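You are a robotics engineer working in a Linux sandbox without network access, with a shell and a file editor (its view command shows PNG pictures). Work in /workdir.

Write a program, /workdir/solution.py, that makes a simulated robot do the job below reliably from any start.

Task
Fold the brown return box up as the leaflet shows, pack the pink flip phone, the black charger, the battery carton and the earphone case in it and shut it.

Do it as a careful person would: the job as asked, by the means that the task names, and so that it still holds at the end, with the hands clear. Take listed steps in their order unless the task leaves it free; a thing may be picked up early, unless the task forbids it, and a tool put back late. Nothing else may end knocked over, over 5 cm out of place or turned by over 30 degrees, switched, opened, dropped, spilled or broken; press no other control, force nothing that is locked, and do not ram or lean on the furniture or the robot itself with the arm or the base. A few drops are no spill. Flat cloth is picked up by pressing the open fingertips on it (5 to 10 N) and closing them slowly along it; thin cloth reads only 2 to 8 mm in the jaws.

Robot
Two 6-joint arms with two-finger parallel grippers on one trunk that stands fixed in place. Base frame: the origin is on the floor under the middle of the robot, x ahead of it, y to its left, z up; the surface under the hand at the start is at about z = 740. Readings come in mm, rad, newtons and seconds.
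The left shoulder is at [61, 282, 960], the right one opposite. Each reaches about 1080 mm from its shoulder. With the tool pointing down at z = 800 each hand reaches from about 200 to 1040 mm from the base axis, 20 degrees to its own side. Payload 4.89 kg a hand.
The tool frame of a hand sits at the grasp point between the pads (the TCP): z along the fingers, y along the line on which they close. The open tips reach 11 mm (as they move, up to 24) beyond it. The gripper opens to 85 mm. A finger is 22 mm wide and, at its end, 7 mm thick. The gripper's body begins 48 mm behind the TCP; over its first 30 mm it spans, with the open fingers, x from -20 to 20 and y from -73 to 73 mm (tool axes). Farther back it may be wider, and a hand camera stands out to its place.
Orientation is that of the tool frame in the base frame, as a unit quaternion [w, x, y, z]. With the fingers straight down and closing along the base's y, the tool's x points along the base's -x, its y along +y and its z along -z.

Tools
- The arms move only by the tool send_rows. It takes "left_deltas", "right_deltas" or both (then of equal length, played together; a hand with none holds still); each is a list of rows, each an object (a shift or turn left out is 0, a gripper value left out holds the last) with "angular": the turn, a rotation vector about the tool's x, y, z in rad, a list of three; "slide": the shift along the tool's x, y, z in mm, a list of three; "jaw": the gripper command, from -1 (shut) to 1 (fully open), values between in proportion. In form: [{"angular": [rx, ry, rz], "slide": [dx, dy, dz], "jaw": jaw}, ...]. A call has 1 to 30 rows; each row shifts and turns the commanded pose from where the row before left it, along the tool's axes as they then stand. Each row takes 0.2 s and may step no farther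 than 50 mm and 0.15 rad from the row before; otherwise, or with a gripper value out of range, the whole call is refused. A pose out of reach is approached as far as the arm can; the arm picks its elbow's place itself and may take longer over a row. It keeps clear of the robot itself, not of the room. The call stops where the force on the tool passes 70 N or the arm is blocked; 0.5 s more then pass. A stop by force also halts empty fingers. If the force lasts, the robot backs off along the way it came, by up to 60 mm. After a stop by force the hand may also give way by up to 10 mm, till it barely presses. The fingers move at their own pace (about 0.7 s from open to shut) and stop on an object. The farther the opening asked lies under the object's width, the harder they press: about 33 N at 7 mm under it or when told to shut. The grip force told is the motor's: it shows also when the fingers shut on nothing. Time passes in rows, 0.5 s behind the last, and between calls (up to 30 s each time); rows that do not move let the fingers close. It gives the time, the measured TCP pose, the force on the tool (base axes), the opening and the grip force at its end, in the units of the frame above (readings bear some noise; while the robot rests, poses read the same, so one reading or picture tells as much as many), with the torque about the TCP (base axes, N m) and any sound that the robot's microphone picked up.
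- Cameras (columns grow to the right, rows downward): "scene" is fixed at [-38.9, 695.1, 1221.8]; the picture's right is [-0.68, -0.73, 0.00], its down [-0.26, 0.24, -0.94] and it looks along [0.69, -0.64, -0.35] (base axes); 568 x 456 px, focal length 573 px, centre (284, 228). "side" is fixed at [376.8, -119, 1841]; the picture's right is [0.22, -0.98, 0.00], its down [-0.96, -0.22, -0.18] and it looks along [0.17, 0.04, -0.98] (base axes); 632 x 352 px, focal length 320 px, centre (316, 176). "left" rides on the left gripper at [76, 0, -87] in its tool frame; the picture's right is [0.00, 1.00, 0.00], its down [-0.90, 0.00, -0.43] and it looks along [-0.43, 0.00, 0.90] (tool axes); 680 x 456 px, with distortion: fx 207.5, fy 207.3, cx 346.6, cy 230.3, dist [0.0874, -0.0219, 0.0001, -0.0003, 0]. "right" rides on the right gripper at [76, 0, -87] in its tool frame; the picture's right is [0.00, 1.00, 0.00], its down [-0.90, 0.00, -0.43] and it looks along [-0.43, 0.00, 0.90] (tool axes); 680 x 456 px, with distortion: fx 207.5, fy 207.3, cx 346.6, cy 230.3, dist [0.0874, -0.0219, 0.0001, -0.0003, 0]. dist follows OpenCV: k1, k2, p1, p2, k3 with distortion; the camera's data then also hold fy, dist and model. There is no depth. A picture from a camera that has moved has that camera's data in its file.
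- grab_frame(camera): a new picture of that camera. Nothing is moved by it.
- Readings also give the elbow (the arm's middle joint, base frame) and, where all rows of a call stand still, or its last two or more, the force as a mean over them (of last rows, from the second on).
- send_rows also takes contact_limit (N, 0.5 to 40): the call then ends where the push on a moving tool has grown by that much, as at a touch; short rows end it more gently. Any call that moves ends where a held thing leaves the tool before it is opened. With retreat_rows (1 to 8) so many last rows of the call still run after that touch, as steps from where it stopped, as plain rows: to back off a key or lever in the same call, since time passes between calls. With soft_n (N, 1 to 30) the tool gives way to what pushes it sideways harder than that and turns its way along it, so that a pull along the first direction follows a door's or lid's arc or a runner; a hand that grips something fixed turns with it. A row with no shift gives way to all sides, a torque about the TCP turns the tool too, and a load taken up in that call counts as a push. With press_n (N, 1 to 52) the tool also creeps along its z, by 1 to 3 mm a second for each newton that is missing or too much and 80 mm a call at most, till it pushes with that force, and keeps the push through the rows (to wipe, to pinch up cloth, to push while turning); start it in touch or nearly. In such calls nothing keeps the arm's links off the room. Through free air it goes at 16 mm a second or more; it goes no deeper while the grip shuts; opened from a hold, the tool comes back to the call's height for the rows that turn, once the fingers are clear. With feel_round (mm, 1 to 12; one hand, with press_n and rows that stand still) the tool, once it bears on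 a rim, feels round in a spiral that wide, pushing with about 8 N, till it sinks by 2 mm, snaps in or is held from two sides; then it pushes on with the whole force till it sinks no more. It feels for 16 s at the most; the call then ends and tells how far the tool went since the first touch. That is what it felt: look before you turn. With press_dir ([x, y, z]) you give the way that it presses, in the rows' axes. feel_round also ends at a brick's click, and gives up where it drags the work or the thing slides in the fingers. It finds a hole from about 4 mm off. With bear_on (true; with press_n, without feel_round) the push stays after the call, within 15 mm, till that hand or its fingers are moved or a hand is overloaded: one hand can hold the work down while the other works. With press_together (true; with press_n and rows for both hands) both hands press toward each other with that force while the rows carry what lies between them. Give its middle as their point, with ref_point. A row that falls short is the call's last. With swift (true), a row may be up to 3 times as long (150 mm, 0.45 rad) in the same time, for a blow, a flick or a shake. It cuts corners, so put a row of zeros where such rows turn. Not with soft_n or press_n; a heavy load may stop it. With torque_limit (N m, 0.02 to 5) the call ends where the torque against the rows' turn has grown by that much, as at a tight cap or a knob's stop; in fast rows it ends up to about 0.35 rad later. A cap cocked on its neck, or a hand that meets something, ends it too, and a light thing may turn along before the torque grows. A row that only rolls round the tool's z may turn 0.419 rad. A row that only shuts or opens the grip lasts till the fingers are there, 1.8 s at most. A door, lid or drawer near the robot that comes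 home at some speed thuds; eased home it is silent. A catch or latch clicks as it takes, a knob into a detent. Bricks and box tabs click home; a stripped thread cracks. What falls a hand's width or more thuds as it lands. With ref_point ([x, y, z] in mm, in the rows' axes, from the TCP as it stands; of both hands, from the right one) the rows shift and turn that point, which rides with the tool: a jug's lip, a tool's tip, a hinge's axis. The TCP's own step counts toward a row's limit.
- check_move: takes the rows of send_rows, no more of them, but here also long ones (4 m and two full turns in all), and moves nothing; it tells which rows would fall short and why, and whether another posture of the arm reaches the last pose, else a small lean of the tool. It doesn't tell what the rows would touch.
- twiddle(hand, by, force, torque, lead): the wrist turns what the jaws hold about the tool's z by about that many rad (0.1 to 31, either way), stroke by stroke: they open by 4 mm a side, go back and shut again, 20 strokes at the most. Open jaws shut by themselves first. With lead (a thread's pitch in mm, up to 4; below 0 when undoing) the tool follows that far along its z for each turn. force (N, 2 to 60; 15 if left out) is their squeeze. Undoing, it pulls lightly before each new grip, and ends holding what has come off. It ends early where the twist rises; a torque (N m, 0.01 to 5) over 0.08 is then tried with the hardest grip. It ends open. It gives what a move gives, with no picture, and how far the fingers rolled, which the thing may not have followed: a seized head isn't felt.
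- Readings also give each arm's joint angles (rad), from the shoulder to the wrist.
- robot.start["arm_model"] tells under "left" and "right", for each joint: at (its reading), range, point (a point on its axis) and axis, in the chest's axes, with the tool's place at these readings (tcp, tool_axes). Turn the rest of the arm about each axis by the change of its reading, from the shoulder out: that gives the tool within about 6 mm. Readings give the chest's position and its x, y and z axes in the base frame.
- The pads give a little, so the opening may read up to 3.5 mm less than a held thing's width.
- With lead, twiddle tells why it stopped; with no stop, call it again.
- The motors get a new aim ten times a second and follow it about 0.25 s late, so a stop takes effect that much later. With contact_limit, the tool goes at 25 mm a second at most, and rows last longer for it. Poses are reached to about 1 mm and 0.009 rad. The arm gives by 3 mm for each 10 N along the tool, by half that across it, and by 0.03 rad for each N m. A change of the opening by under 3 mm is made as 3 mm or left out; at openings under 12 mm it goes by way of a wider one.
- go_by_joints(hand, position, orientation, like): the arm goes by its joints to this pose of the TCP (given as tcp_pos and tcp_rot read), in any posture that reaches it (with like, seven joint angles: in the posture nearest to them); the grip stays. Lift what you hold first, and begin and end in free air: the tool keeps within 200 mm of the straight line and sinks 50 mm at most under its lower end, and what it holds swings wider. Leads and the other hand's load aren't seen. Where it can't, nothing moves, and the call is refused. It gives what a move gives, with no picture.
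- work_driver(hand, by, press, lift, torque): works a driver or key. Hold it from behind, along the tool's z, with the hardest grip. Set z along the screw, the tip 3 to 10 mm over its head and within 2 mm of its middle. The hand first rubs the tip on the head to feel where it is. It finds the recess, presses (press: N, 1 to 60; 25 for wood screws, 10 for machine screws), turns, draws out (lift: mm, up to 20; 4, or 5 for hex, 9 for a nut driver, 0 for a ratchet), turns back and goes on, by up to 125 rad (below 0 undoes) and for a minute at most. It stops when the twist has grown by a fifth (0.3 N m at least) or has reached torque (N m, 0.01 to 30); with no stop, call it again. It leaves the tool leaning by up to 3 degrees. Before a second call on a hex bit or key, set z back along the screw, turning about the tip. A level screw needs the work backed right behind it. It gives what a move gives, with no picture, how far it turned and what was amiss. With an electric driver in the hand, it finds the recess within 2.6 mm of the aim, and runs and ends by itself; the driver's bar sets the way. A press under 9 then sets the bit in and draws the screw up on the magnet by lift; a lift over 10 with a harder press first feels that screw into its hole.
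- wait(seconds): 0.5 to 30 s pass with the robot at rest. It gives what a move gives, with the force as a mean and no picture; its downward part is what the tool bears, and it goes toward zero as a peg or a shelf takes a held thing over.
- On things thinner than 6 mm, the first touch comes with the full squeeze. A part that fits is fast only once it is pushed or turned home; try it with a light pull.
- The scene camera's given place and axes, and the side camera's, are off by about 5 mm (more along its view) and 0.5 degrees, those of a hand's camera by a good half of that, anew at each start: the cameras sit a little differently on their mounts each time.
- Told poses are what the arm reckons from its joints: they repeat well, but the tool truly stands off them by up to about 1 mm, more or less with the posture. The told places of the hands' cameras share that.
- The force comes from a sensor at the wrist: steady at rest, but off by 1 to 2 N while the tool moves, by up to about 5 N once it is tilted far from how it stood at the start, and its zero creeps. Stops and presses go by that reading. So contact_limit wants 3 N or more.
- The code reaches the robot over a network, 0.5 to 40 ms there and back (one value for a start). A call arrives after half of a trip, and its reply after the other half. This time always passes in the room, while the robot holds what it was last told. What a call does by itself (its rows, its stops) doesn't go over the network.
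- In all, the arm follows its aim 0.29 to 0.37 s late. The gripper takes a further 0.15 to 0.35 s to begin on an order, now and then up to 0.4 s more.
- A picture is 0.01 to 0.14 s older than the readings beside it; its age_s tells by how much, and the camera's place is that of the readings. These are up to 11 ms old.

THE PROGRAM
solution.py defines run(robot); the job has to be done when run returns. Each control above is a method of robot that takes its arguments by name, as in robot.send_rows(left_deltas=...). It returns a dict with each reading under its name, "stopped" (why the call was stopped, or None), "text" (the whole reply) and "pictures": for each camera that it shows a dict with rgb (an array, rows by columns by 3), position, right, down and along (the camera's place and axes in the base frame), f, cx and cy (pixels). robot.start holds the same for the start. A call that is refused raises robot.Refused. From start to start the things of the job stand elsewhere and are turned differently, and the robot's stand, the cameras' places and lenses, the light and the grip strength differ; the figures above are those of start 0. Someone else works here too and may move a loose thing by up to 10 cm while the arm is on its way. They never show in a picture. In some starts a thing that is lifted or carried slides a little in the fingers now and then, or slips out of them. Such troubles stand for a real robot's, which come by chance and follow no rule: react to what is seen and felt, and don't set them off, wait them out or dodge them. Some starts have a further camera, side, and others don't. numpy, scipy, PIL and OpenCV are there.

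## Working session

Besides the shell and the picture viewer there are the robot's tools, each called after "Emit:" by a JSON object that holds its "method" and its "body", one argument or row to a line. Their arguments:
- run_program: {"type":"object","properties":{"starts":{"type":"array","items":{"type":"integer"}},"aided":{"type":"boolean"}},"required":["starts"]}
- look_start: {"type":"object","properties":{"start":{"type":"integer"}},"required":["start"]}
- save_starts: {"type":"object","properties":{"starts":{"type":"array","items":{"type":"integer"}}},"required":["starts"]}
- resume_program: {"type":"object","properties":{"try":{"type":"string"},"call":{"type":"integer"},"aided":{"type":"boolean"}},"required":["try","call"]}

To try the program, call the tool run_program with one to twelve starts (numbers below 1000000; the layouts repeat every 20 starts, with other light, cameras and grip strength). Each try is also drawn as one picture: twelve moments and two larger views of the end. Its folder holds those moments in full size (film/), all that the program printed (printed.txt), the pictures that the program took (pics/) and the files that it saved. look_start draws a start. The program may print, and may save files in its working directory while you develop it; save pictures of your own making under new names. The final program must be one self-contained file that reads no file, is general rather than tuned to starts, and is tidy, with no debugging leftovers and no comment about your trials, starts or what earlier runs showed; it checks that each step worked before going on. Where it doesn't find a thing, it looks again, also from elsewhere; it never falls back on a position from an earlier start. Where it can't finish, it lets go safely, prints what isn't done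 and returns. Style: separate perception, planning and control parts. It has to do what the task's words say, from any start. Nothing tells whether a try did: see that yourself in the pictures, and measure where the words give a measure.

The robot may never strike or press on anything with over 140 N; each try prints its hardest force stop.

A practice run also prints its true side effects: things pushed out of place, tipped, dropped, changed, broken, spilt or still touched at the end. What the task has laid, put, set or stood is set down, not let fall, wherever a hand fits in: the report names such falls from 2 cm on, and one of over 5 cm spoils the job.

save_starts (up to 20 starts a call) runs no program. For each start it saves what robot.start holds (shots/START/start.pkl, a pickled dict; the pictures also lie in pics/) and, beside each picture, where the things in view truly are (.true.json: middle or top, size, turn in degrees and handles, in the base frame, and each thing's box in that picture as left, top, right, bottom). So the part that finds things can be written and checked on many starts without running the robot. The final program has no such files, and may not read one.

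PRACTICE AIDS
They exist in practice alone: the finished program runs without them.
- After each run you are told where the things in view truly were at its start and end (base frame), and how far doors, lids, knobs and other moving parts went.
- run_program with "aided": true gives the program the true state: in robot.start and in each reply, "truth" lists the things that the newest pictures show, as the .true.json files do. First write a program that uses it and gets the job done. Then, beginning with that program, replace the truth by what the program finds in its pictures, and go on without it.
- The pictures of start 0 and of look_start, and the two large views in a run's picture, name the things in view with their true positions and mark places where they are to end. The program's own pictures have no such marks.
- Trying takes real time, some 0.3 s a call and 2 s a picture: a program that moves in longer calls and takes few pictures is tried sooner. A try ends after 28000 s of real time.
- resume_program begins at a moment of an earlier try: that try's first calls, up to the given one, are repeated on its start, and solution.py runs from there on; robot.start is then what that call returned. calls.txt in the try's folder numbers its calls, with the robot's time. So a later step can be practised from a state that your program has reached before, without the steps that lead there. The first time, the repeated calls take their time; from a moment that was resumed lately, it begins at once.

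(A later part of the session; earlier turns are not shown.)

```bash
cd /workdir && ls && wc -l src/* && cat src/p4_job.py
```

```text
pics
runs
shots
solution.py
src
start0
w
  198 src/p0_geometry.py
  381 src/p1_perception.py
  403 src/p2_planning.py
  140 src/p3_control.py
  512 src/p4_job.py
   90 src/z_dev.py
 1724 total


# ======================================================================================
# The job
# ======================================================================================

# A step is done when its check holds. outcomes lists the sets of angles at which it may leave
# the creases that it moves, the expected one first; focus is the Y at which to look afterwards.
Step = namedtuple('Step', 'name action check outcomes focus')
Load = namedtuple('Load', 'hand thing grip state source')


def outcomes(names, *angle_sets):
    return [dict(zip(names, np.atleast_1d(angles).tolist())) for angles in angle_sets]


class Job:
    def __init__(self, robot):
        self.arms = Arms(robot)
        self.eyes = Eyes(self.arms)
        self.table = None
        self.box = None
        self.things = {}
        self.packed = set()
        self.holder = None

    def steps(self):
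        def reached(name, least):
            return lambda: self.box.get(name, 0) >= least

        first = leftward_side(self.box)
        for side in (first, -first):
            names = [f'{HAND[side]} {part}' for part in ('side', 'front ear', 'back ear')]
            yield Step(f'raise the {names[0]}', partial(self.raise_side, side), reached(names[0], 75),
                       outcomes(names, (88, -27, -27), (75, -10, -10), *[(a, 0, 0) for a in (0, 20, 40, 60)]), -10)
        for side, end in ((RIGHT, -1), (RIGHT, 1), (LEFT, 1), (LEFT, -1)):
            name = f"{HAND[side]} {'front' if end < 0 else 'back'} ear"
            yield Step(f'fold in the {name}', partial(self.fold_ear, side, end), reached(name, 60),
                       outcomes([name], 90, -27, 0, 30), 40 * end)
        yield Step('stand up and lock the front wall', self.lock_front, reached('inner', 90),
                   outcomes(('front', 'top', 'inner'), (90, 90, 90), (0, 0, 0), (25, 0, 0), (50, 0, 0),
                            (50, 33, 0), (52, 55, 25), (52, 55, 50), (70, 70, 60)), -30)
        for side in (LEFT, RIGHT):
            name = f'{HAND[side]} wing'
            yield Step(f'raise the {name}', partial(self.raise_wing, side), reached(name, 90),
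                       outcomes([name], 90, 0, 25, 50, 72), 100)
        yield Step('raise the flap', self.raise_flap, reached('flap', 45), outcomes(['flap'], 45, 0, 20), 280)
        yield Step('raise the back wall', self.raise_back, reached('back', 41),
                   outcomes(('back', 'lid'), (41, 1), (0, 0), (10, 0), (20, 0), (30, 0)), 30)
        for thing in THINGS + THINGS:
            yield Step(f'pack the {thing.name}', partial(self.pack, thing), partial(self.is_packed, thing), [{}], -20)
        yield Step('shut the lid', self.shut_lid, reached('lid', 90),
                   outcomes(('back', 'lid', 'flap'), (89, 91, 88), (41, 1, 45), (48, 22, 45), (52, 42, 50),
                            (60, 55, 55), (80, 70, 50), (88, 80, 70)), -90)

    def run(self):
        """Returns the names of the steps that are not done."""
        if not self.persist('find the box and the things', self.find_everything):
            return ['finding the box and the things']
        steps = list(self.steps())
        for index, step in enumerate(steps):
            if not self.persist(step.name, partial(self.carry_out, step), partial(self.review, step)):
                return list(dict.fromkeys(later.name for later in steps[index:]))
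        return []

    def persist(self, name, attempt, recover=None, tries=6):
        for count in range(tries):
            try:
                if count and recover and recover():
                    return True
                attempt()
                return True
            except Trouble as trouble:
                print(f'{name}: {trouble}')
                self.let_go()
        return False

    def carry_out(self, step):
        if step.check():
            return
        step.action()
        if not self.review(step):
            raise Trouble('the pictures do not show it done')

    def review(self, step):
        self.inspect(step.focus, step.outcomes)
        return step.check()

    # ---- Looking ----

    def survey(self):
        views = []
        for x in (470, 700):
            self.arms.travel({hand: Pose(vec(x, -200 * hand, 1050), pointing((-1, 0)), 85) for hand in HAND}, 200)
            views += self.eyes.look(LEFT, RIGHT)
        return views

    def find_everything(self):
        self.eyes = Eyes(self.arms)
        views = self.survey()
        self.table = self.eyes.table = find_table(views)
        for view in views:
            view.keep_to(self.table)
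        self.box = find_blank(views, self.table)
        if not self.box:
            raise Trouble('the box is not in sight')
        views += self.calibrate(views)
        for thing in THINGS:
            self.search_table(thing, views)

    def calibrate(self, survey):
        """Learns the errors of the camera mounts from views of the blank with the wrists turned."""
        x, y = placed(BLANK_MIDDLE, self.box)
        views = []
        for spin, offset in ((0, (60, 100)), (130, (-30, 110)), (70, (20, 110))):
            self.arms.travel({hand: Pose(vec(x + offset[0], y - hand * offset[1], 885),
                                         turn(EZ, hand * spin) @ pointing((-1, 0)), 0) for hand in HAND}, 100)
            views += self.eyes.look(LEFT, RIGHT)
        if not calibrate_cameras(survey + views, self.box, self.eyes.cameras.values()):
            raise Trouble('the views of the box do not agree')
        return views

    def search_table(self, thing, views):
        front, right, left = self.table
        middle, half_size = (front + 240, (left + right) / 2), vec(240, (left - right) / 2)
        if not self.note(thing, find_thing(views, thing, middle, half_size)):
            raise Trouble(f'the {thing.name} is not in sight')

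    def inspect(self, focus=0, alternatives=({},)):
        """Lifts both hands over the box and brings all that is known of the scene up to date."""
        self.release_holder()
        height = max(150, *(box_height({**self.box, **angles}) + 40 for angles in alternatives))
        self.arms.travel({hand: viewpoint(hand, self.box, focus, height) for hand in HAND}, height - 20)
        views = self.eyes.look(LEFT, RIGHT)
        box = track_box(views, self.box, alternatives)
        if not box:
            views = self.survey()
            box = track_box(views, self.box, alternatives)
        if not box:
            raise Trouble('the box is not in sight')
        self.box = box
        for thing in THINGS:
            if thing.name in self.packed or not self.note(thing, refine_thing(views, thing, self.things[thing.name])):
                self.sight(views, thing)

    def sight(self, views, thing):
        """Looks for a thing round its last known place, and notes where it is seen."""
        last = self.things[thing.name]
        return self.note(thing, find_thing(views, thing, (last['x'], last['y']), 150, last['z']))

    def note(self, thing, found):
        if found:
            self.things[thing.name] = dict(found, z=floor_height(found, self.box), seen=True)
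        return found and self.things[thing.name]

    def confirm_box(self, *hands, tolerance=6):
        """Looks from where the hands are, before a touch, and returns the box frame."""
        box = track_box(self.eyes.look(*hands), self.box)
        if not box or displacement(self.box, box) > tolerance:
            self.box = box or self.box
            raise Trouble('the box is not where it was')
        self.box = box
        return box_frame(box)

    # ---- Touching ----

    def clearance(self):
        return max(70, box_height(self.box) + 25)

    def descend(self, hand, pose, frame=BASE_FRAME):
        """Goes down to a pose in free air, stopping at any touch."""
        self.arms.move({hand: [raised(pose, min(45, self.arms.aim[hand].tcp[2] - in_base(pose, frame).tcp[2]))]}, frame, 25)
        if self.arms.move({hand: [pose]}, frame, 15, contact_limit=6):
            raise Trouble(f'the {HAND[hand]} hand met something on its way down')

    def hold_down(self, hand, rest, partner, depth=13):
        """One hand presses the box to the table while the other waits above its pose partner."""
        frame = box_frame(self.box)
        self.arms.travel({hand: rest, -hand: partner}, self.clearance(), frame)
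        self.descend(hand, raised(rest, 5), frame)
        self.holder = hand
        self.arms.move({hand: [raised(rest, -depth)]}, frame, 5)
        if self.arms.force(hand)[2] < 10:
            raise Trouble('the holding hand found nothing to press on')
        return self.confirm_box(LEFT, RIGHT)

    def lift(self, hand, height):
        aim = self.arms.aim[hand]._replace(gap=None)
        rise = TABLE_Z + height + 24 - aim.tcp[2]
        if rise > 1:
            self.arms.move({hand: [raised(aim, rise)]}, step=25)

    def release_holder(self):
        if self.holder:
            hand, self.holder = self.holder, None
            self.lift(hand, 70)

    def let_go(self):
        """Puts back what is carried, frees the fingers and lifts the hands, the holder last."""
        if self.arms.carrying:
            self.put_back()
        for hand in sorted(HAND, key=lambda each: each == self.holder):
            with suppress(Trouble):
                gap = self.arms.pose(hand).gap
                if gap > 0.5 and self.arms.grip_force(hand) > 3:
                    self.arms.set_gap(hand, gap + 14)
                self.lift(hand, self.clearance() if self.box else 150)
        self.holder = None

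    def rest(self, *hands):
        self.arms.travel({hand: Pose(vec(480, -430 * hand, 1000), pointing((-1, 0)), None) for hand in hands}, 200)

    # ---- Making room ----

    def make_ready(self):
        """Moves things out of the way, and the box to its work place once it has a wall to take."""
        for _ in range(8):
            room = needed_room(self.table, self.box)
            in_the_way = [thing for thing in THINGS if thing.name not in self.packed
                          and any(overlap(thing.footprint(self.things[thing.name]), area) for area in room)]
            standing = [side for side in HAND if self.box.get(f'{HAND[side]} side', 0) > 70]
            if in_the_way:
                self.take(in_the_way[0])
                self.park(room)
            elif standing and not well_placed(self.table, self.box):
                self.slide_box(standing[0])
            else:
                return
            self.inspect()
        raise Trouble('no room could be made')

    def others(self, thing):
        return [other.footprint(self.things[other.name]) for other in THINGS if other is not thing]

    def park(self, room):
        """Sets the thing in the hand down outside the room."""
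        _, thing, _, held, gripped = self.arms.carrying
        place = parking_place(thing, dict(held, z=0.0), room, self.others(thing), self.table)
        if not place:
            raise Trouble(f'there is no place for the {thing.name}')
        goal = carried(held, gripped, place)
        swept = inflated(np.vstack([thing.footprint(held), thing.footprint(place)]), 5)
        height = max([15] + [32 for other in self.others(thing) if overlap(swept, other)]
                     + [top + 10 for plan, top in standing_panels(self.box) if overlap(swept, plan)])
        self.carry([raised(gripped, height), raised(goal, height)])
        self.set_down(goal)
        self.things[thing.name] = place

    def slide_box(self, side):
        """Takes the box by a standing side and slides it to its work place."""
        self.rest(RIGHT)
        path = slide_path(self.box, work_place(self.table, self.box))
        pinch = tip_at((side * SIDE_X, 0, 27), pointing(FRONT), 0)
        self.arms.travel({LEFT: pinch._replace(gap=30)}, self.clearance(), box_frame(self.box))
        frame = self.confirm_box(LEFT)
        self.descend(LEFT, pinch._replace(gap=None), frame)
        if not 0.5 < self.arms.set_gap(LEFT, 0) < 5:
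            raise Trouble('the fingers missed the side')
        self.arms.move({LEFT: [in_base(pinch, box_frame(pose)) for pose in path]}, step=14)
        self.box.update(path[-1])
        self.arms.set_gap(LEFT, 30)

    # ---- Folding ----

    def pry(self, hand, crease, frame, push=14):
        """Loosens a flat panel and lifts it from a new hold, which is taken anew when it is lost.
        Returns the way on till the panel is nearly upright."""
        def resistance():
            return self.arms.force(hand) @ frame[1] @ crease.outward

        self.descend(hand, crease.at(crease.width + 6, 6), frame)
        preload, loosened = 5.5, False
        for _ in range(7):
            self.arms.move({hand: crease.to_edge(preload)}, frame, 4)
            dev('edge', round(preload, 1), self.arms.force(hand) @ frame[1], round(resistance(), 1))
            preload = min(preload + np.clip((push - resistance()) / 2.5, -1, 3), 11)
            self.arms.move({hand: crease.lift(preload, loosened)}, frame, 12)
            holds = resistance() > 3
            dev('lift', loosened, round(resistance(), 1))
            if holds and loosened:
                return crease.stand_up(preload)
            self.arms.move({hand: crease.back_off(16 if loosened else 7)}, frame, 12)
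            loosened = holds
        raise Trouble('the fingers get no hold on the edge')

    def fold_panel(self, hand, crease, rest, fold, dwell):
        """Raises a panel and holds it bent past its goal, so that it springs back to there."""
        origin, axes = frame = self.hold_down(-hand, rest, crease.at(crease.width + 6, 6))
        self.arms.move({hand: self.pry(hand, crease, frame) + crease.bend(fold)}, frame, 12)
        aim, radius = fold, crease.width - 9
        for _ in range(dwell):
            pose = self.arms.pose(hand)
            out, z = crease.measure((pose.tcp - origin) @ axes, axes.T @ pose.axes)
            aim += np.clip(fold - bearing((out, z - HALF)) - np.degrees(HALF / radius), -2, 7)
            self.arms.move({hand: [crease.on_face(aim, radius)] * 2}, frame, 3)
        self.arms.move({hand: crease.leave(fold)}, frame, 25)

    def raise_side(self, side):
        self.make_ready()
        hand = LEFT if side == leftward_side(self.box) else RIGHT
        own_side = box_frame(self.box)[1].T @ vec(0, hand, 0)
        self.fold_panel(hand, Crease((side * SIDE_X, 0), (side, 0), WALL),
                        holding((-side * 45, 0), own_side[:2], 10), 151, 5)

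    def fold_ear(self, side, end):
        self.make_ready()
        start, push, bend, leave = ear_strokes(side, end)
        frame = self.hold_down(-side, holding((-side * 45, 0), (-side, 0), 10), start)
        self.descend(side, start, frame)
        for way, step in ((push, 8), (bend, 15), (leave, 20)):
            self.arms.move({side: way}, frame, step)

    def lock_front(self):
        self.make_ready()
        crease = Crease((0, -END_Y), FRONT, 90.5)
        bent = self.box.get('inner', 0) > 0
        start, strokes, leave = roll_strokes(bent)
        creased = self.box.get('top', 0) > 0
        first = start if creased else crease.at(crease.width + 6, 6)
        frame = self.hold_down(RIGHT, holding((25, 25), (1, 1), 20), first)
        if not creased:
            fold, away = front_wall_strokes(crease)
            self.arms.move({LEFT: self.pry(LEFT, crease, frame, 12) + fold}, frame, 12)
            self.arms.wait(2)
            self.arms.move({LEFT: away}, frame, 25)
            self.box.update(front=50, top=33)
            self.arms.move({LEFT: [start]}, frame)
            frame = self.confirm_box(LEFT, RIGHT, tolerance=12)
        for way, step in strokes:
            self.arms.move({LEFT: way}, frame, step)
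        self.arms.wait(2)
        dev('roll gap', self.arms.pose(LEFT).gap)
        if not 6.5 < self.arms.pose(LEFT).gap < 14:
            raise Trouble('the inner wall does not lie against the front wall')
        self.arms.set_gap(LEFT, 20)
        self.arms.move({LEFT: [leave]}, frame, 25)
        seat = tip_at((-10, -61, RIM), pointing((-1, 0)), 0)
        self.arms.move({LEFT: [raised(seat, 24)] * 4 + [raised(seat, 6)]}, frame, 15)
        self.arms.move({LEFT: [raised(seat, -12)] * 3}, frame, 3)
        self.arms.move({LEFT: [raised(seat, 30)]}, frame, 15)

    def raise_wing(self, side):
        self.make_ready()
        self.fold_panel(side, Crease((side * WING_X, 185), (side, 0), WING),
                        holding((-side * 35, 172), (-side, 0), 10), 156, 5)

    def raise_flap(self):
        self.make_ready()
        self.fold_panel(RIGHT, Crease((15, END_Y + WALL + LID), BACK, FLAP), holding((-35, 150), (-1, -1), 20), 96, 0)

    def raise_back(self):
        self.make_ready()
        frame = self.hold_down(LEFT, holding_rim(-40), wing_grip(0, 14, 24), 10)
        if self.box.get('back', 0) < 12:
            self.descend(RIGHT, wing_grip(0, 14, 24), frame)
            if not 0.5 < self.arms.set_gap(RIGHT, 0) < 5:
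                raise Trouble('the fingers missed the wing')
            self.arms.move({RIGHT: [wing_grip(angle, 14, 0) for angle in range(5, 56, 5)]}, frame, 15)
            self.arms.wait(2)
            self.arms.set_gap(RIGHT, 30)
            self.arms.move({RIGHT: [wing_grip(55, 60, 30)]}, frame, 20)
        start, under, lift, leave = back_wall_strokes()
        self.arms.move({RIGHT: [raised(start, 76)._replace(tcp=start.tcp + (10, 0, 76)), start]}, frame, 25)
        self.arms.move({RIGHT: under}, frame, 12)
        self.arms.move({RIGHT: lift}, frame, 12)
        self.arms.wait(3)
        self.arms.move({RIGHT: leave}, frame, 15)
        self.box.update(back=41, lid=1)

    # ---- Packing ----

    def locate(self, hand, thing):
        """Finds a thing from close above it: from several sides, then by searching the table."""
        misses = 0
        for _ in range(7):
            last = self.things[thing.name]
            dx, dy = ((55, 0), (0, 60), (0, -60))[misses % 3]
            above = Pose(vec(last['x'] + dx, last['y'] + dy, 880), pointing((-1, 0)), 85)
            self.arms.travel({hand: above}, self.clearance() + 10)
            found = self.sight(self.eyes.look(hand), thing)
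            if found and distance(found, last) < 35:
                return found
            dev('locate', thing.name, found)
            misses += not found
            if not found and misses % 3 == 0:
                self.search_table(thing, self.survey())
                self.rest(-hand)
        raise Trouble(f'the {thing.name} is not in sight')

    def choose_hand(self, thing):
        """The hand on the thing's side; the other one gets out of the way."""
        hand = LEFT if self.things[thing.name]['y'] > self.box['y'] else RIGHT
        self.rest(-hand)
        return hand

    def take(self, thing):
        """Grips a thing, after a last look at it from between the fingers."""
        hand, last = self.choose_hand(thing), None
        for _ in range(4):
            state = self.locate(hand, thing)
            grip, pose = choose_grip(hand, thing, state, self.others(thing), self.box)
            self.arms.travel({hand: pose._replace(gap=grip.width + (10 if state['z'] else 16))}, self.clearance() + 10)
            pose = pose._replace(gap=None)
            self.arms.move({hand: [raised(pose, 45)]}, step=25)
            if (last and distance(state, last) < 3) or refine_thing(self.eyes.look(hand), thing, state):
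                break
            dev('not confirmed', thing.name)
            last = state
        else:
            raise Trouble(f'the {thing.name} does not stay in its place')
        self.descend(hand, pose)
        self.arms.set_gap(hand, grip.width - grip.squeeze)
        dev('grip', thing.name, grip, self.arms.pose(hand).gap, self.arms.grip_force(hand))
        self.arms.carrying = Load(hand, thing, grip, state, pose)
        self.packed.discard(thing.name)
        self.check_load()
        return self.arms.carrying

    def check_load(self):
        hand, thing, grip, _, _ = self.arms.carrying
        if not (grip.width - 4.5 < self.arms.pose(hand).gap < grip.width + 2.5 and self.arms.grip_force(hand) > 3):
            raise Trouble(f'the {thing.name} is not in the fingers')

    def carry(self, way):
        self.arms.move({self.arms.carrying.hand: way}, step=25)
        self.check_load()

    def set_down(self, goal):
        """Lowers the load till it rests, and lets go of it."""
        hand, thing, grip, _, _ = self.arms.carrying
        if not self.arms.move({hand: [raised(goal, 5)]}, step=5, contact_limit=4):
            self.arms.move({hand: [raised(goal, -4)]}, step=1, contact_limit=4)
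        self.check_load()
        dev('down', thing.name, round(self.arms.pose(hand).tcp[2] - goal.tcp[2], 1), self.arms.force(hand))
        if self.arms.pose(hand).tcp[2] > goal.tcp[2] + 14:
            raise Trouble(f'something lies under the {thing.name}')
        self.arms.set_gap(hand, grip.width + 8)
        self.arms.carrying = None
        self.lift(hand, 70)

    def put_back(self):
        """Returns what is still in the fingers to where it was taken from."""
        hand, source = self.arms.carrying.hand, self.arms.carrying.source
        with suppress(Trouble):
            self.check_load()
            if np.linalg.norm(self.arms.aim[hand].tcp - source.tcp) > 5:
                self.arms.travel({hand: source}, RIM + 20, step=25)
            self.set_down(source)
        self.arms.carrying = None

    def pack(self, thing):
        if thing.name in self.packed:
            self.locate(self.choose_hand(thing), thing)
            if self.is_packed(thing):
                return
        if self.take(thing).grip != GRIPS[thing.name][0]:
            self.park([placed(zone, self.box) for zone in WORK_ZONES])
            self.take(thing)
        hand, _, _, held, gripped = self.arms.carrying
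        goal = carried(held, gripped, packed_state(hand, thing, held, gripped, self.box))
        x, _ = in_box_frame((held['x'], held['y']), self.box)
        beside = goal._replace(tcp=vec(*placed((x, SLOTS[thing.name].y), self.box), goal.tcp[2]))
        low = 32 if abs(x) > 150 else OVER_RIM
        self.carry([raised(gripped, low), raised(beside, low), raised(beside, OVER_RIM), raised(goal, OVER_RIM)])
        self.box = track_box(self.eyes.look(hand), self.box) or self.box
        state = packed_state(hand, thing, held, gripped, self.box)
        goal = carried(held, gripped, state)
        self.carry([raised(goal, OVER_RIM)])
        self.set_down(goal)
        self.things[thing.name] = dict(state, seen=False)
        self.packed.add(thing.name)

    def is_packed(self, thing):
        state = self.things[thing.name]
        return thing.name in self.packed and state['seen'] and lies_inside(thing, state, self.box)

    # ---- Shutting ----

    def shut_lid(self):
        self.make_ready()
        start, strokes = lid_strokes()
        frame = self.hold_down(LEFT, holding_rim(-10), start, 10)
        self.descend(RIGHT, start, frame)
        for way, step in strokes:
            self.arms.move({RIGHT: way}, frame, step)
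        self.holder = None
        self.arms.move({LEFT: [raised(holding_rim(-10), 5), tucking(-105, 58)]}, frame, 10)
        self.arms.move({RIGHT: [lid_ajar(27), lid_ajar(22)]}, frame, 6)
        self.arms.move({LEFT: [tucking(-88, 66)]}, frame, 20)
        self.arms.move({LEFT: [on_flap(flap, 22) for flap in (45, 55, 65, 75)]}, frame, 6)
        self.arms.move({LEFT: [on_flap(flap, 22) for flap in (85, 93, 100)]}, frame, 5)
        for opening in (18, 14, 10):
            self.arms.move({RIGHT: [lid_ajar(opening)]}, frame, 4)
        self.arms.move({LEFT: [tucking(-75, 55), tucking(-110, 100)]}, frame, 15)
        for opening in (6, 3, 1, -0.5):
            self.arms.move({RIGHT: [lid_ajar(opening)]}, frame, 4)
            dev('press', opening, self.arms.force(RIGHT))
            if self.arms.force(RIGHT)[2] > 14:
                break
        self.arms.wait(5)
        clear = lid_ajar(0)
        self.arms.move({RIGHT: [clear._replace(tcp=clear.tcp + shift) for shift in ((0, 3, 3), (0, 6, 60))]}, frame, 10)


def run(robot):
    job = Job(robot)
    left_over = job.run()
    try:
        job.rest(LEFT, RIGHT)
    except Trouble as trouble:
        print(f'withdrawing the hands: {trouble}')
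    print('Not done: ' + '; '.join(left_over) if left_over else 'The box is folded, packed and shut.')
```

```bash
cd /workdir && cat src/p3_control.py src/z_dev.py && cat w/build.py
```

```text
# ======================================================================================
# Control
# ======================================================================================

class Trouble(Exception):
    """A step did not go as planned; it may be tried again."""


def fill_in(start, way, step):
    """Poses one row apart along a way, with a short rest at each sharp change of direction."""
    poses, last_stride = [], None
    for goal in way:
        twist = Rotation.from_matrix(start.axes.T @ goal.axes).as_rotvec()
        angle, tip = np.linalg.norm(twist), start.tcp + 24 * start.axes[:, 2]
        shift = goal.tcp + 24 * goal.axes[:, 2] - tip
        n = int(np.ceil(max(1, (np.linalg.norm(shift) + 24 * angle) / step - 1e-6, angle / 0.14)))
        bend = 0 if last_stride is None else np.linalg.norm(shift / n - last_stride)
        poses += poses[-1:] * (int(bend > 14) + int(bend > 35))
        for i in range(1, n + 1):
            axes = start.axes @ Rotation.from_rotvec(twist * i / n).as_matrix()
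            poses.append(Pose(tip + shift * i / n - 24 * axes[:, 2], axes, goal.gap))
        start, last_stride = goal, shift / n
    return poses


def jaw_command(gap):
    return float(np.clip(gap / 42.5 - 1, -1, 1))


class Arms:
    """Moves the hands through poses and keeps track of what they were last told."""

    def __init__(self, robot):
        self.robot = robot
        self.reading = robot.start
        self.aim = {hand: self.pose(hand) for hand in HAND}
        self.carrying = None

    def pose(self, hand):
        name = HAND[hand]
        w, x, y, z = self.reading[f'{name}_tcp_rot']
        return Pose(vec(*self.reading[f'{name}_tcp_pos']), Rotation.from_quat([x, y, z, w]).as_matrix(),
                    self.reading[f'{name}_finger_gap'])

    def force(self, hand):
        return vec(*self.reading[f'{HAND[hand]}_force'])

    def grip_force(self, hand):
        return self.reading[f'{HAND[hand]}_grip_force']

    def rows(self, hand, poses):
        rows = []
        for pose in poses:
            last, self.aim[hand] = self.aim[hand], pose
            rows.append({'slide': (last.axes.T @ (pose.tcp - last.tcp)).tolist(),
                         'angular': Rotation.from_matrix(last.axes.T @ pose.axes).as_rotvec().tolist()})
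            if pose.gap is not None:
                rows[-1]['jaw'] = jaw_command(pose.gap)
        return rows

    def move(self, ways, frame=BASE_FRAME, step=45, **limits):
        """Moves each hand along its way. Returns whether a contact_limit ended the move early."""
        paths = {hand: fill_in(self.aim[hand], [in_base(pose, frame) for pose in way], step)
                 for hand, way in ways.items()}
        count = max(map(len, paths.values()))
        paths = {hand: path + path[-1:] * (count - len(path)) for hand, path in paths.items()}
        for first in range(0, count, 30):
            rows = {f'{HAND[hand]}_deltas': self.rows(hand, path[first:first + 30]) for hand, path in paths.items()}
            try:
                self.reading = self.robot.send_rows(**rows, **limits)
            except self.robot.Refused as refusal:
                self.aim = {hand: self.pose(hand) for hand in HAND}
                raise Trouble(f'the move was refused: {refusal}') from refusal
            stopped = self.reading['stopped']
            if not stopped:
                for hand in paths:
                    self.check_arrival(hand)
                continue
            before, self.aim = self.aim, {hand: self.pose(hand) for hand in HAND}
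            if 'held thing left' in stopped and not self.carrying:
                row = re.search(r'row (\d+)', stopped)
                done = min(first + (int(row.group(1)) if row else 1), count - 1)
                return self.go_on(before, {hand: path[done:] for hand, path in paths.items()}, step, limits)
            if 'contact_limit' in limits and 'held thing left' not in stopped:
                return True
            raise Trouble(stopped)
        return False

    def go_on(self, before, rest, step, limits):
        """Fingers that lose touch with the card stop the call and slacken both hands: a hand that
        was pressing presses again, and the move is finished."""
        for hand in HAND:
            if hand not in rest and np.linalg.norm(before[hand].tcp - self.aim[hand].tcp) > 2:
                self.move({hand: [before[hand]._replace(gap=None)]}, step=5)
        return self.move(rest, step=min(step + 3, 45), **limits)

    def check_arrival(self, hand):
        """A pose that the arm cannot reach is given up silently; the aim then follows the hand."""
        pose, load = self.pose(hand), np.linalg.norm(self.force(hand))
        miss = np.linalg.norm(pose.tcp - self.aim[hand].tcp)
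        skew = Rotation.from_matrix(pose.axes.T @ self.aim[hand].axes).magnitude()
        short = miss > 8 + 0.5 * load or skew > 0.06 + 0.004 * load
        if short or (load < 2.5 and (miss > 2.5 or skew > 0.03)):
            dev('resync', HAND[hand], round(miss, 1), round(skew, 3), round(load, 1))
            self.aim[hand] = pose
        if short:
            raise Trouble(f'the {HAND[hand]} hand fell short of its goal')

    def travel(self, goals, height, frame=BASE_FRAME, step=45):
        """Brings hands above their goals, with the fingertips at least height above the table."""
        self.move({hand: crossing(hand, self.aim[hand], in_base(goal, frame), height)
                   for hand, goal in goals.items()}, step=step)

    def set_gap(self, hand, gap):
        """Opens or shuts the fingers and returns the opening that they reach."""
        self.reading = self.robot.send_rows(**{f'{HAND[hand]}_deltas': [{'jaw': jaw_command(gap)}]})
        return self.pose(hand).gap

    def wait(self, seconds):
        self.reading = self.robot.wait(seconds=seconds)


class Eyes:
    """Takes pictures with the hand cameras."""

    def __init__(self, arms):
        self.arms = arms
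        self.cameras = {hand: Camera() for hand in HAND}
        self.table = None

    def look(self, *hands):
        views = []
        for hand in hands:
            picture = self.arms.robot.grab_frame(camera=HAND[hand])['pictures'][HAND[hand]]
            views.append(View(picture, self.cameras[hand], [self.arms.pose(each) for each in HAND]))
            if self.table:
                views[-1].keep_to(self.table)
        return views


# ---------------- development harness ----------------
import pickle, os
np.set_printoptions(precision=1, suppress=True, linewidth=200)
LOG = open('log.txt', 'w', buffering=1)
class Spy:
    def __init__(s, r, n0): s.r = r; s.n = n0; s.start = r.start; s.Refused = r.Refused; s.T = {}; s.t = r.start['t']; s.pics = 0
    def __getattr__(s, name):
        def call(**kw):
            out = getattr(s.r, name)(**kw); s.n += 1; s.t = out.get('t', s.t)
            for t in out.get('truth', []): s.T[t['name']] = t
            if name == 'grab_frame': s.last = out
            else:
                extra = [l for l in out['text'].split('\n') if l.split(':')[0] not in out or l.startswith('sound')]
                print(f'   #{s.n} {name[:4]}', *[f"{h[0]}:{vec(*out[h+'_force'])} g{out[h+'_finger_gap']:.1f}" for h in ('left', 'right')], out['stopped'] or '', ' | '.join(extra)[:200], file=LOG)
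            return out
        return call
SPY = None; JOB = None
def dev(*a): print(f'[{SPY.n} {SPY.t:.0f}s]', *a, file=LOG)
_print = print
def print(*a, **k):
    if k or a[0].startswith(('Not done', 'The box is')): _print(*a, **k)
    if not k: dev('!!', *a)
def short(n): return ''.join(w[0] for w in n.split()) if ' ' in n else n[:2]
TN = {'front': 'front wall', 'top': 'wall top', 'inner': 'inner wall', 'back': 'back wall', 'flap': 'lid flap', 'left wing': 'left lid wing', 'right wing': 'right lid wing'}
def compare(tag):
    b = JOB.box; t = SPY.T.get('brown return box'); out = []
    for n in PANELS:
        tt = SPY.T.get('brown return box ' + TN.get(n, n), {}).get('now')
        if b.get(n) or (tt and abs(tt) > 1.5): out.append(f"{short(n)}={b.get(n,0):.0f}" + ('' if tt is None else f'/{tt:.0f}'))
    dev(tag, vec(b['x'], b['y'], b['yaw']), t and ('err', vec(b['x'] - t['centre'][0], b['y'] - t['centre'][1], wrap(b['yaw'] - t['yaw']))), *out)
def things(tag):
    out = []
    for th in THINGS:
        s, t = JOB.things.get(th.name), SPY.T.get(th.name)
        if s and t:
            e = vec(s['x'] - t['centre'][0], s['y'] - t['centre'][1])
            if th.name in JOB.packed and JOB.box.get('lid', 0) < 60:
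                b = SPY.T['brown return box']; sl = SLOTS[th.name]
                out.append(f"{th.name.split()[-1]}:{'' if s.get('seen') else 'UNSEEN'} est{e} slot{in_box_frame(t['centre'][:2], dict(x=b['centre'][0], y=b['centre'][1], yaw=b['yaw'])) - (sl.x, sl.y)} z{t['centre'][2]:.0f}")
            elif np.hypot(*e) > 5 and th.name not in JOB.packed: out.append(f"{th.name.split()[-1]} OFF{e}")
    if out: dev('things', *out)
_look = Eyes.look
def look(self, *hands):
    views = []
    for h in hands:
        views += _look(self, h); p = dict(SPY.last['pictures'][HAND[h]])
        p['rgb'] = cv2.imencode('.png', p['rgb'])[1]
        pickle.dump(dict(pic=p, hand=h, hands=[tuple(self.arms.pose(e)) for e in HAND], truth=dict(SPY.T), box=JOB.box and dict(JOB.box), things=dict(JOB.things),
                         mount=self.cameras[h].mount, white=self.cameras[h].white, table=self.table and tuple(self.table)), open(f'v{SPY.n:04d}.pkl', 'wb'))
    return views
Eyes.look = look
def after(name):
    f = getattr(Job, name)
    def g(self, *a, **k):
        try: return f(self, *a, **k)
        finally:
            if self.box: compare(name)
            if self.box and name == 'inspect': things(name)
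    setattr(Job, name, g)
for n in ('inspect', 'confirm_box', 'find_everything'): after(n)
KEYS = ('box', 'things', 'packed', 'holder')
_persist = Job.persist
def persist(self, name, *a, **k):
    global RESUME
    if RESUME:
        if name != RESUME['step']: return True
        RESUME = None
    if STOP and name.startswith(STOP): return False
    dev('==', name)
    if self.box:
        st = {k: getattr(self, k) for k in KEYS}
        st.update(step=name, n=SPY.n, table=tuple(self.table), aim={h: tuple(p) for h, p in self.arms.aim.items()}, cams={h: (c.mount, c.white) for h, c in self.eyes.cameras.items()})
        pickle.dump(st, open(f'ck{SPY.n:04d}.pkl', 'wb'))
    return _persist(self, name, *a, **k)
Job.persist = persist
_init = Job.__init__
def init(self, robot):
    global JOB
    _init(self, robot); JOB = self
    if RESUME:
        for k in KEYS: setattr(self, k, RESUME[k])
        self.table = self.eyes.table = Table(*RESUME['table']); self.arms.aim = {h: Pose(*p) for h, p in RESUME['aim'].items()}
        for h, (m, w) in RESUME['cams'].items(): self.eyes.cameras[h].mount, self.eyes.cameras[h].white = m, w
Job.__init__ = init
_run = run
def run(robot):
    global SPY
    SPY = Spy(robot, RESUME['n'] if RESUME else 0); _run(SPY); _print(f'{SPY.n} calls {SPY.t:.0f} s')
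"""build.py [final] | [stop=prefix] [ck=path]"""
import sys,glob,pickle,base64
a=dict(x.split('=',1) if '=' in x else (x,1) for x in sys.argv[1:])
s=''.join(open(f).read() for f in sorted(glob.glob('/workdir/src/p*.py')))
if 'final' in a:
    s=''.join(l for l in s.splitlines(True) if not l.lstrip().startswith('dev('))
else:
    s+=open('/workdir/src/z_dev.py').read()+f"\nSTOP={a.get('stop')!r}\nRESUME=None\n"
    if 'ck' in a: s+=f"import base64\nRESUME=pickle.loads(base64.b64decode({base64.b64encode(open(a['ck'],'rb').read())!r}))\n"
    if 'extra' in a: s+=open(a['extra']).read()
open('/workdir/solution.py','w').write(s); compile(s,'solution.py','exec')
```

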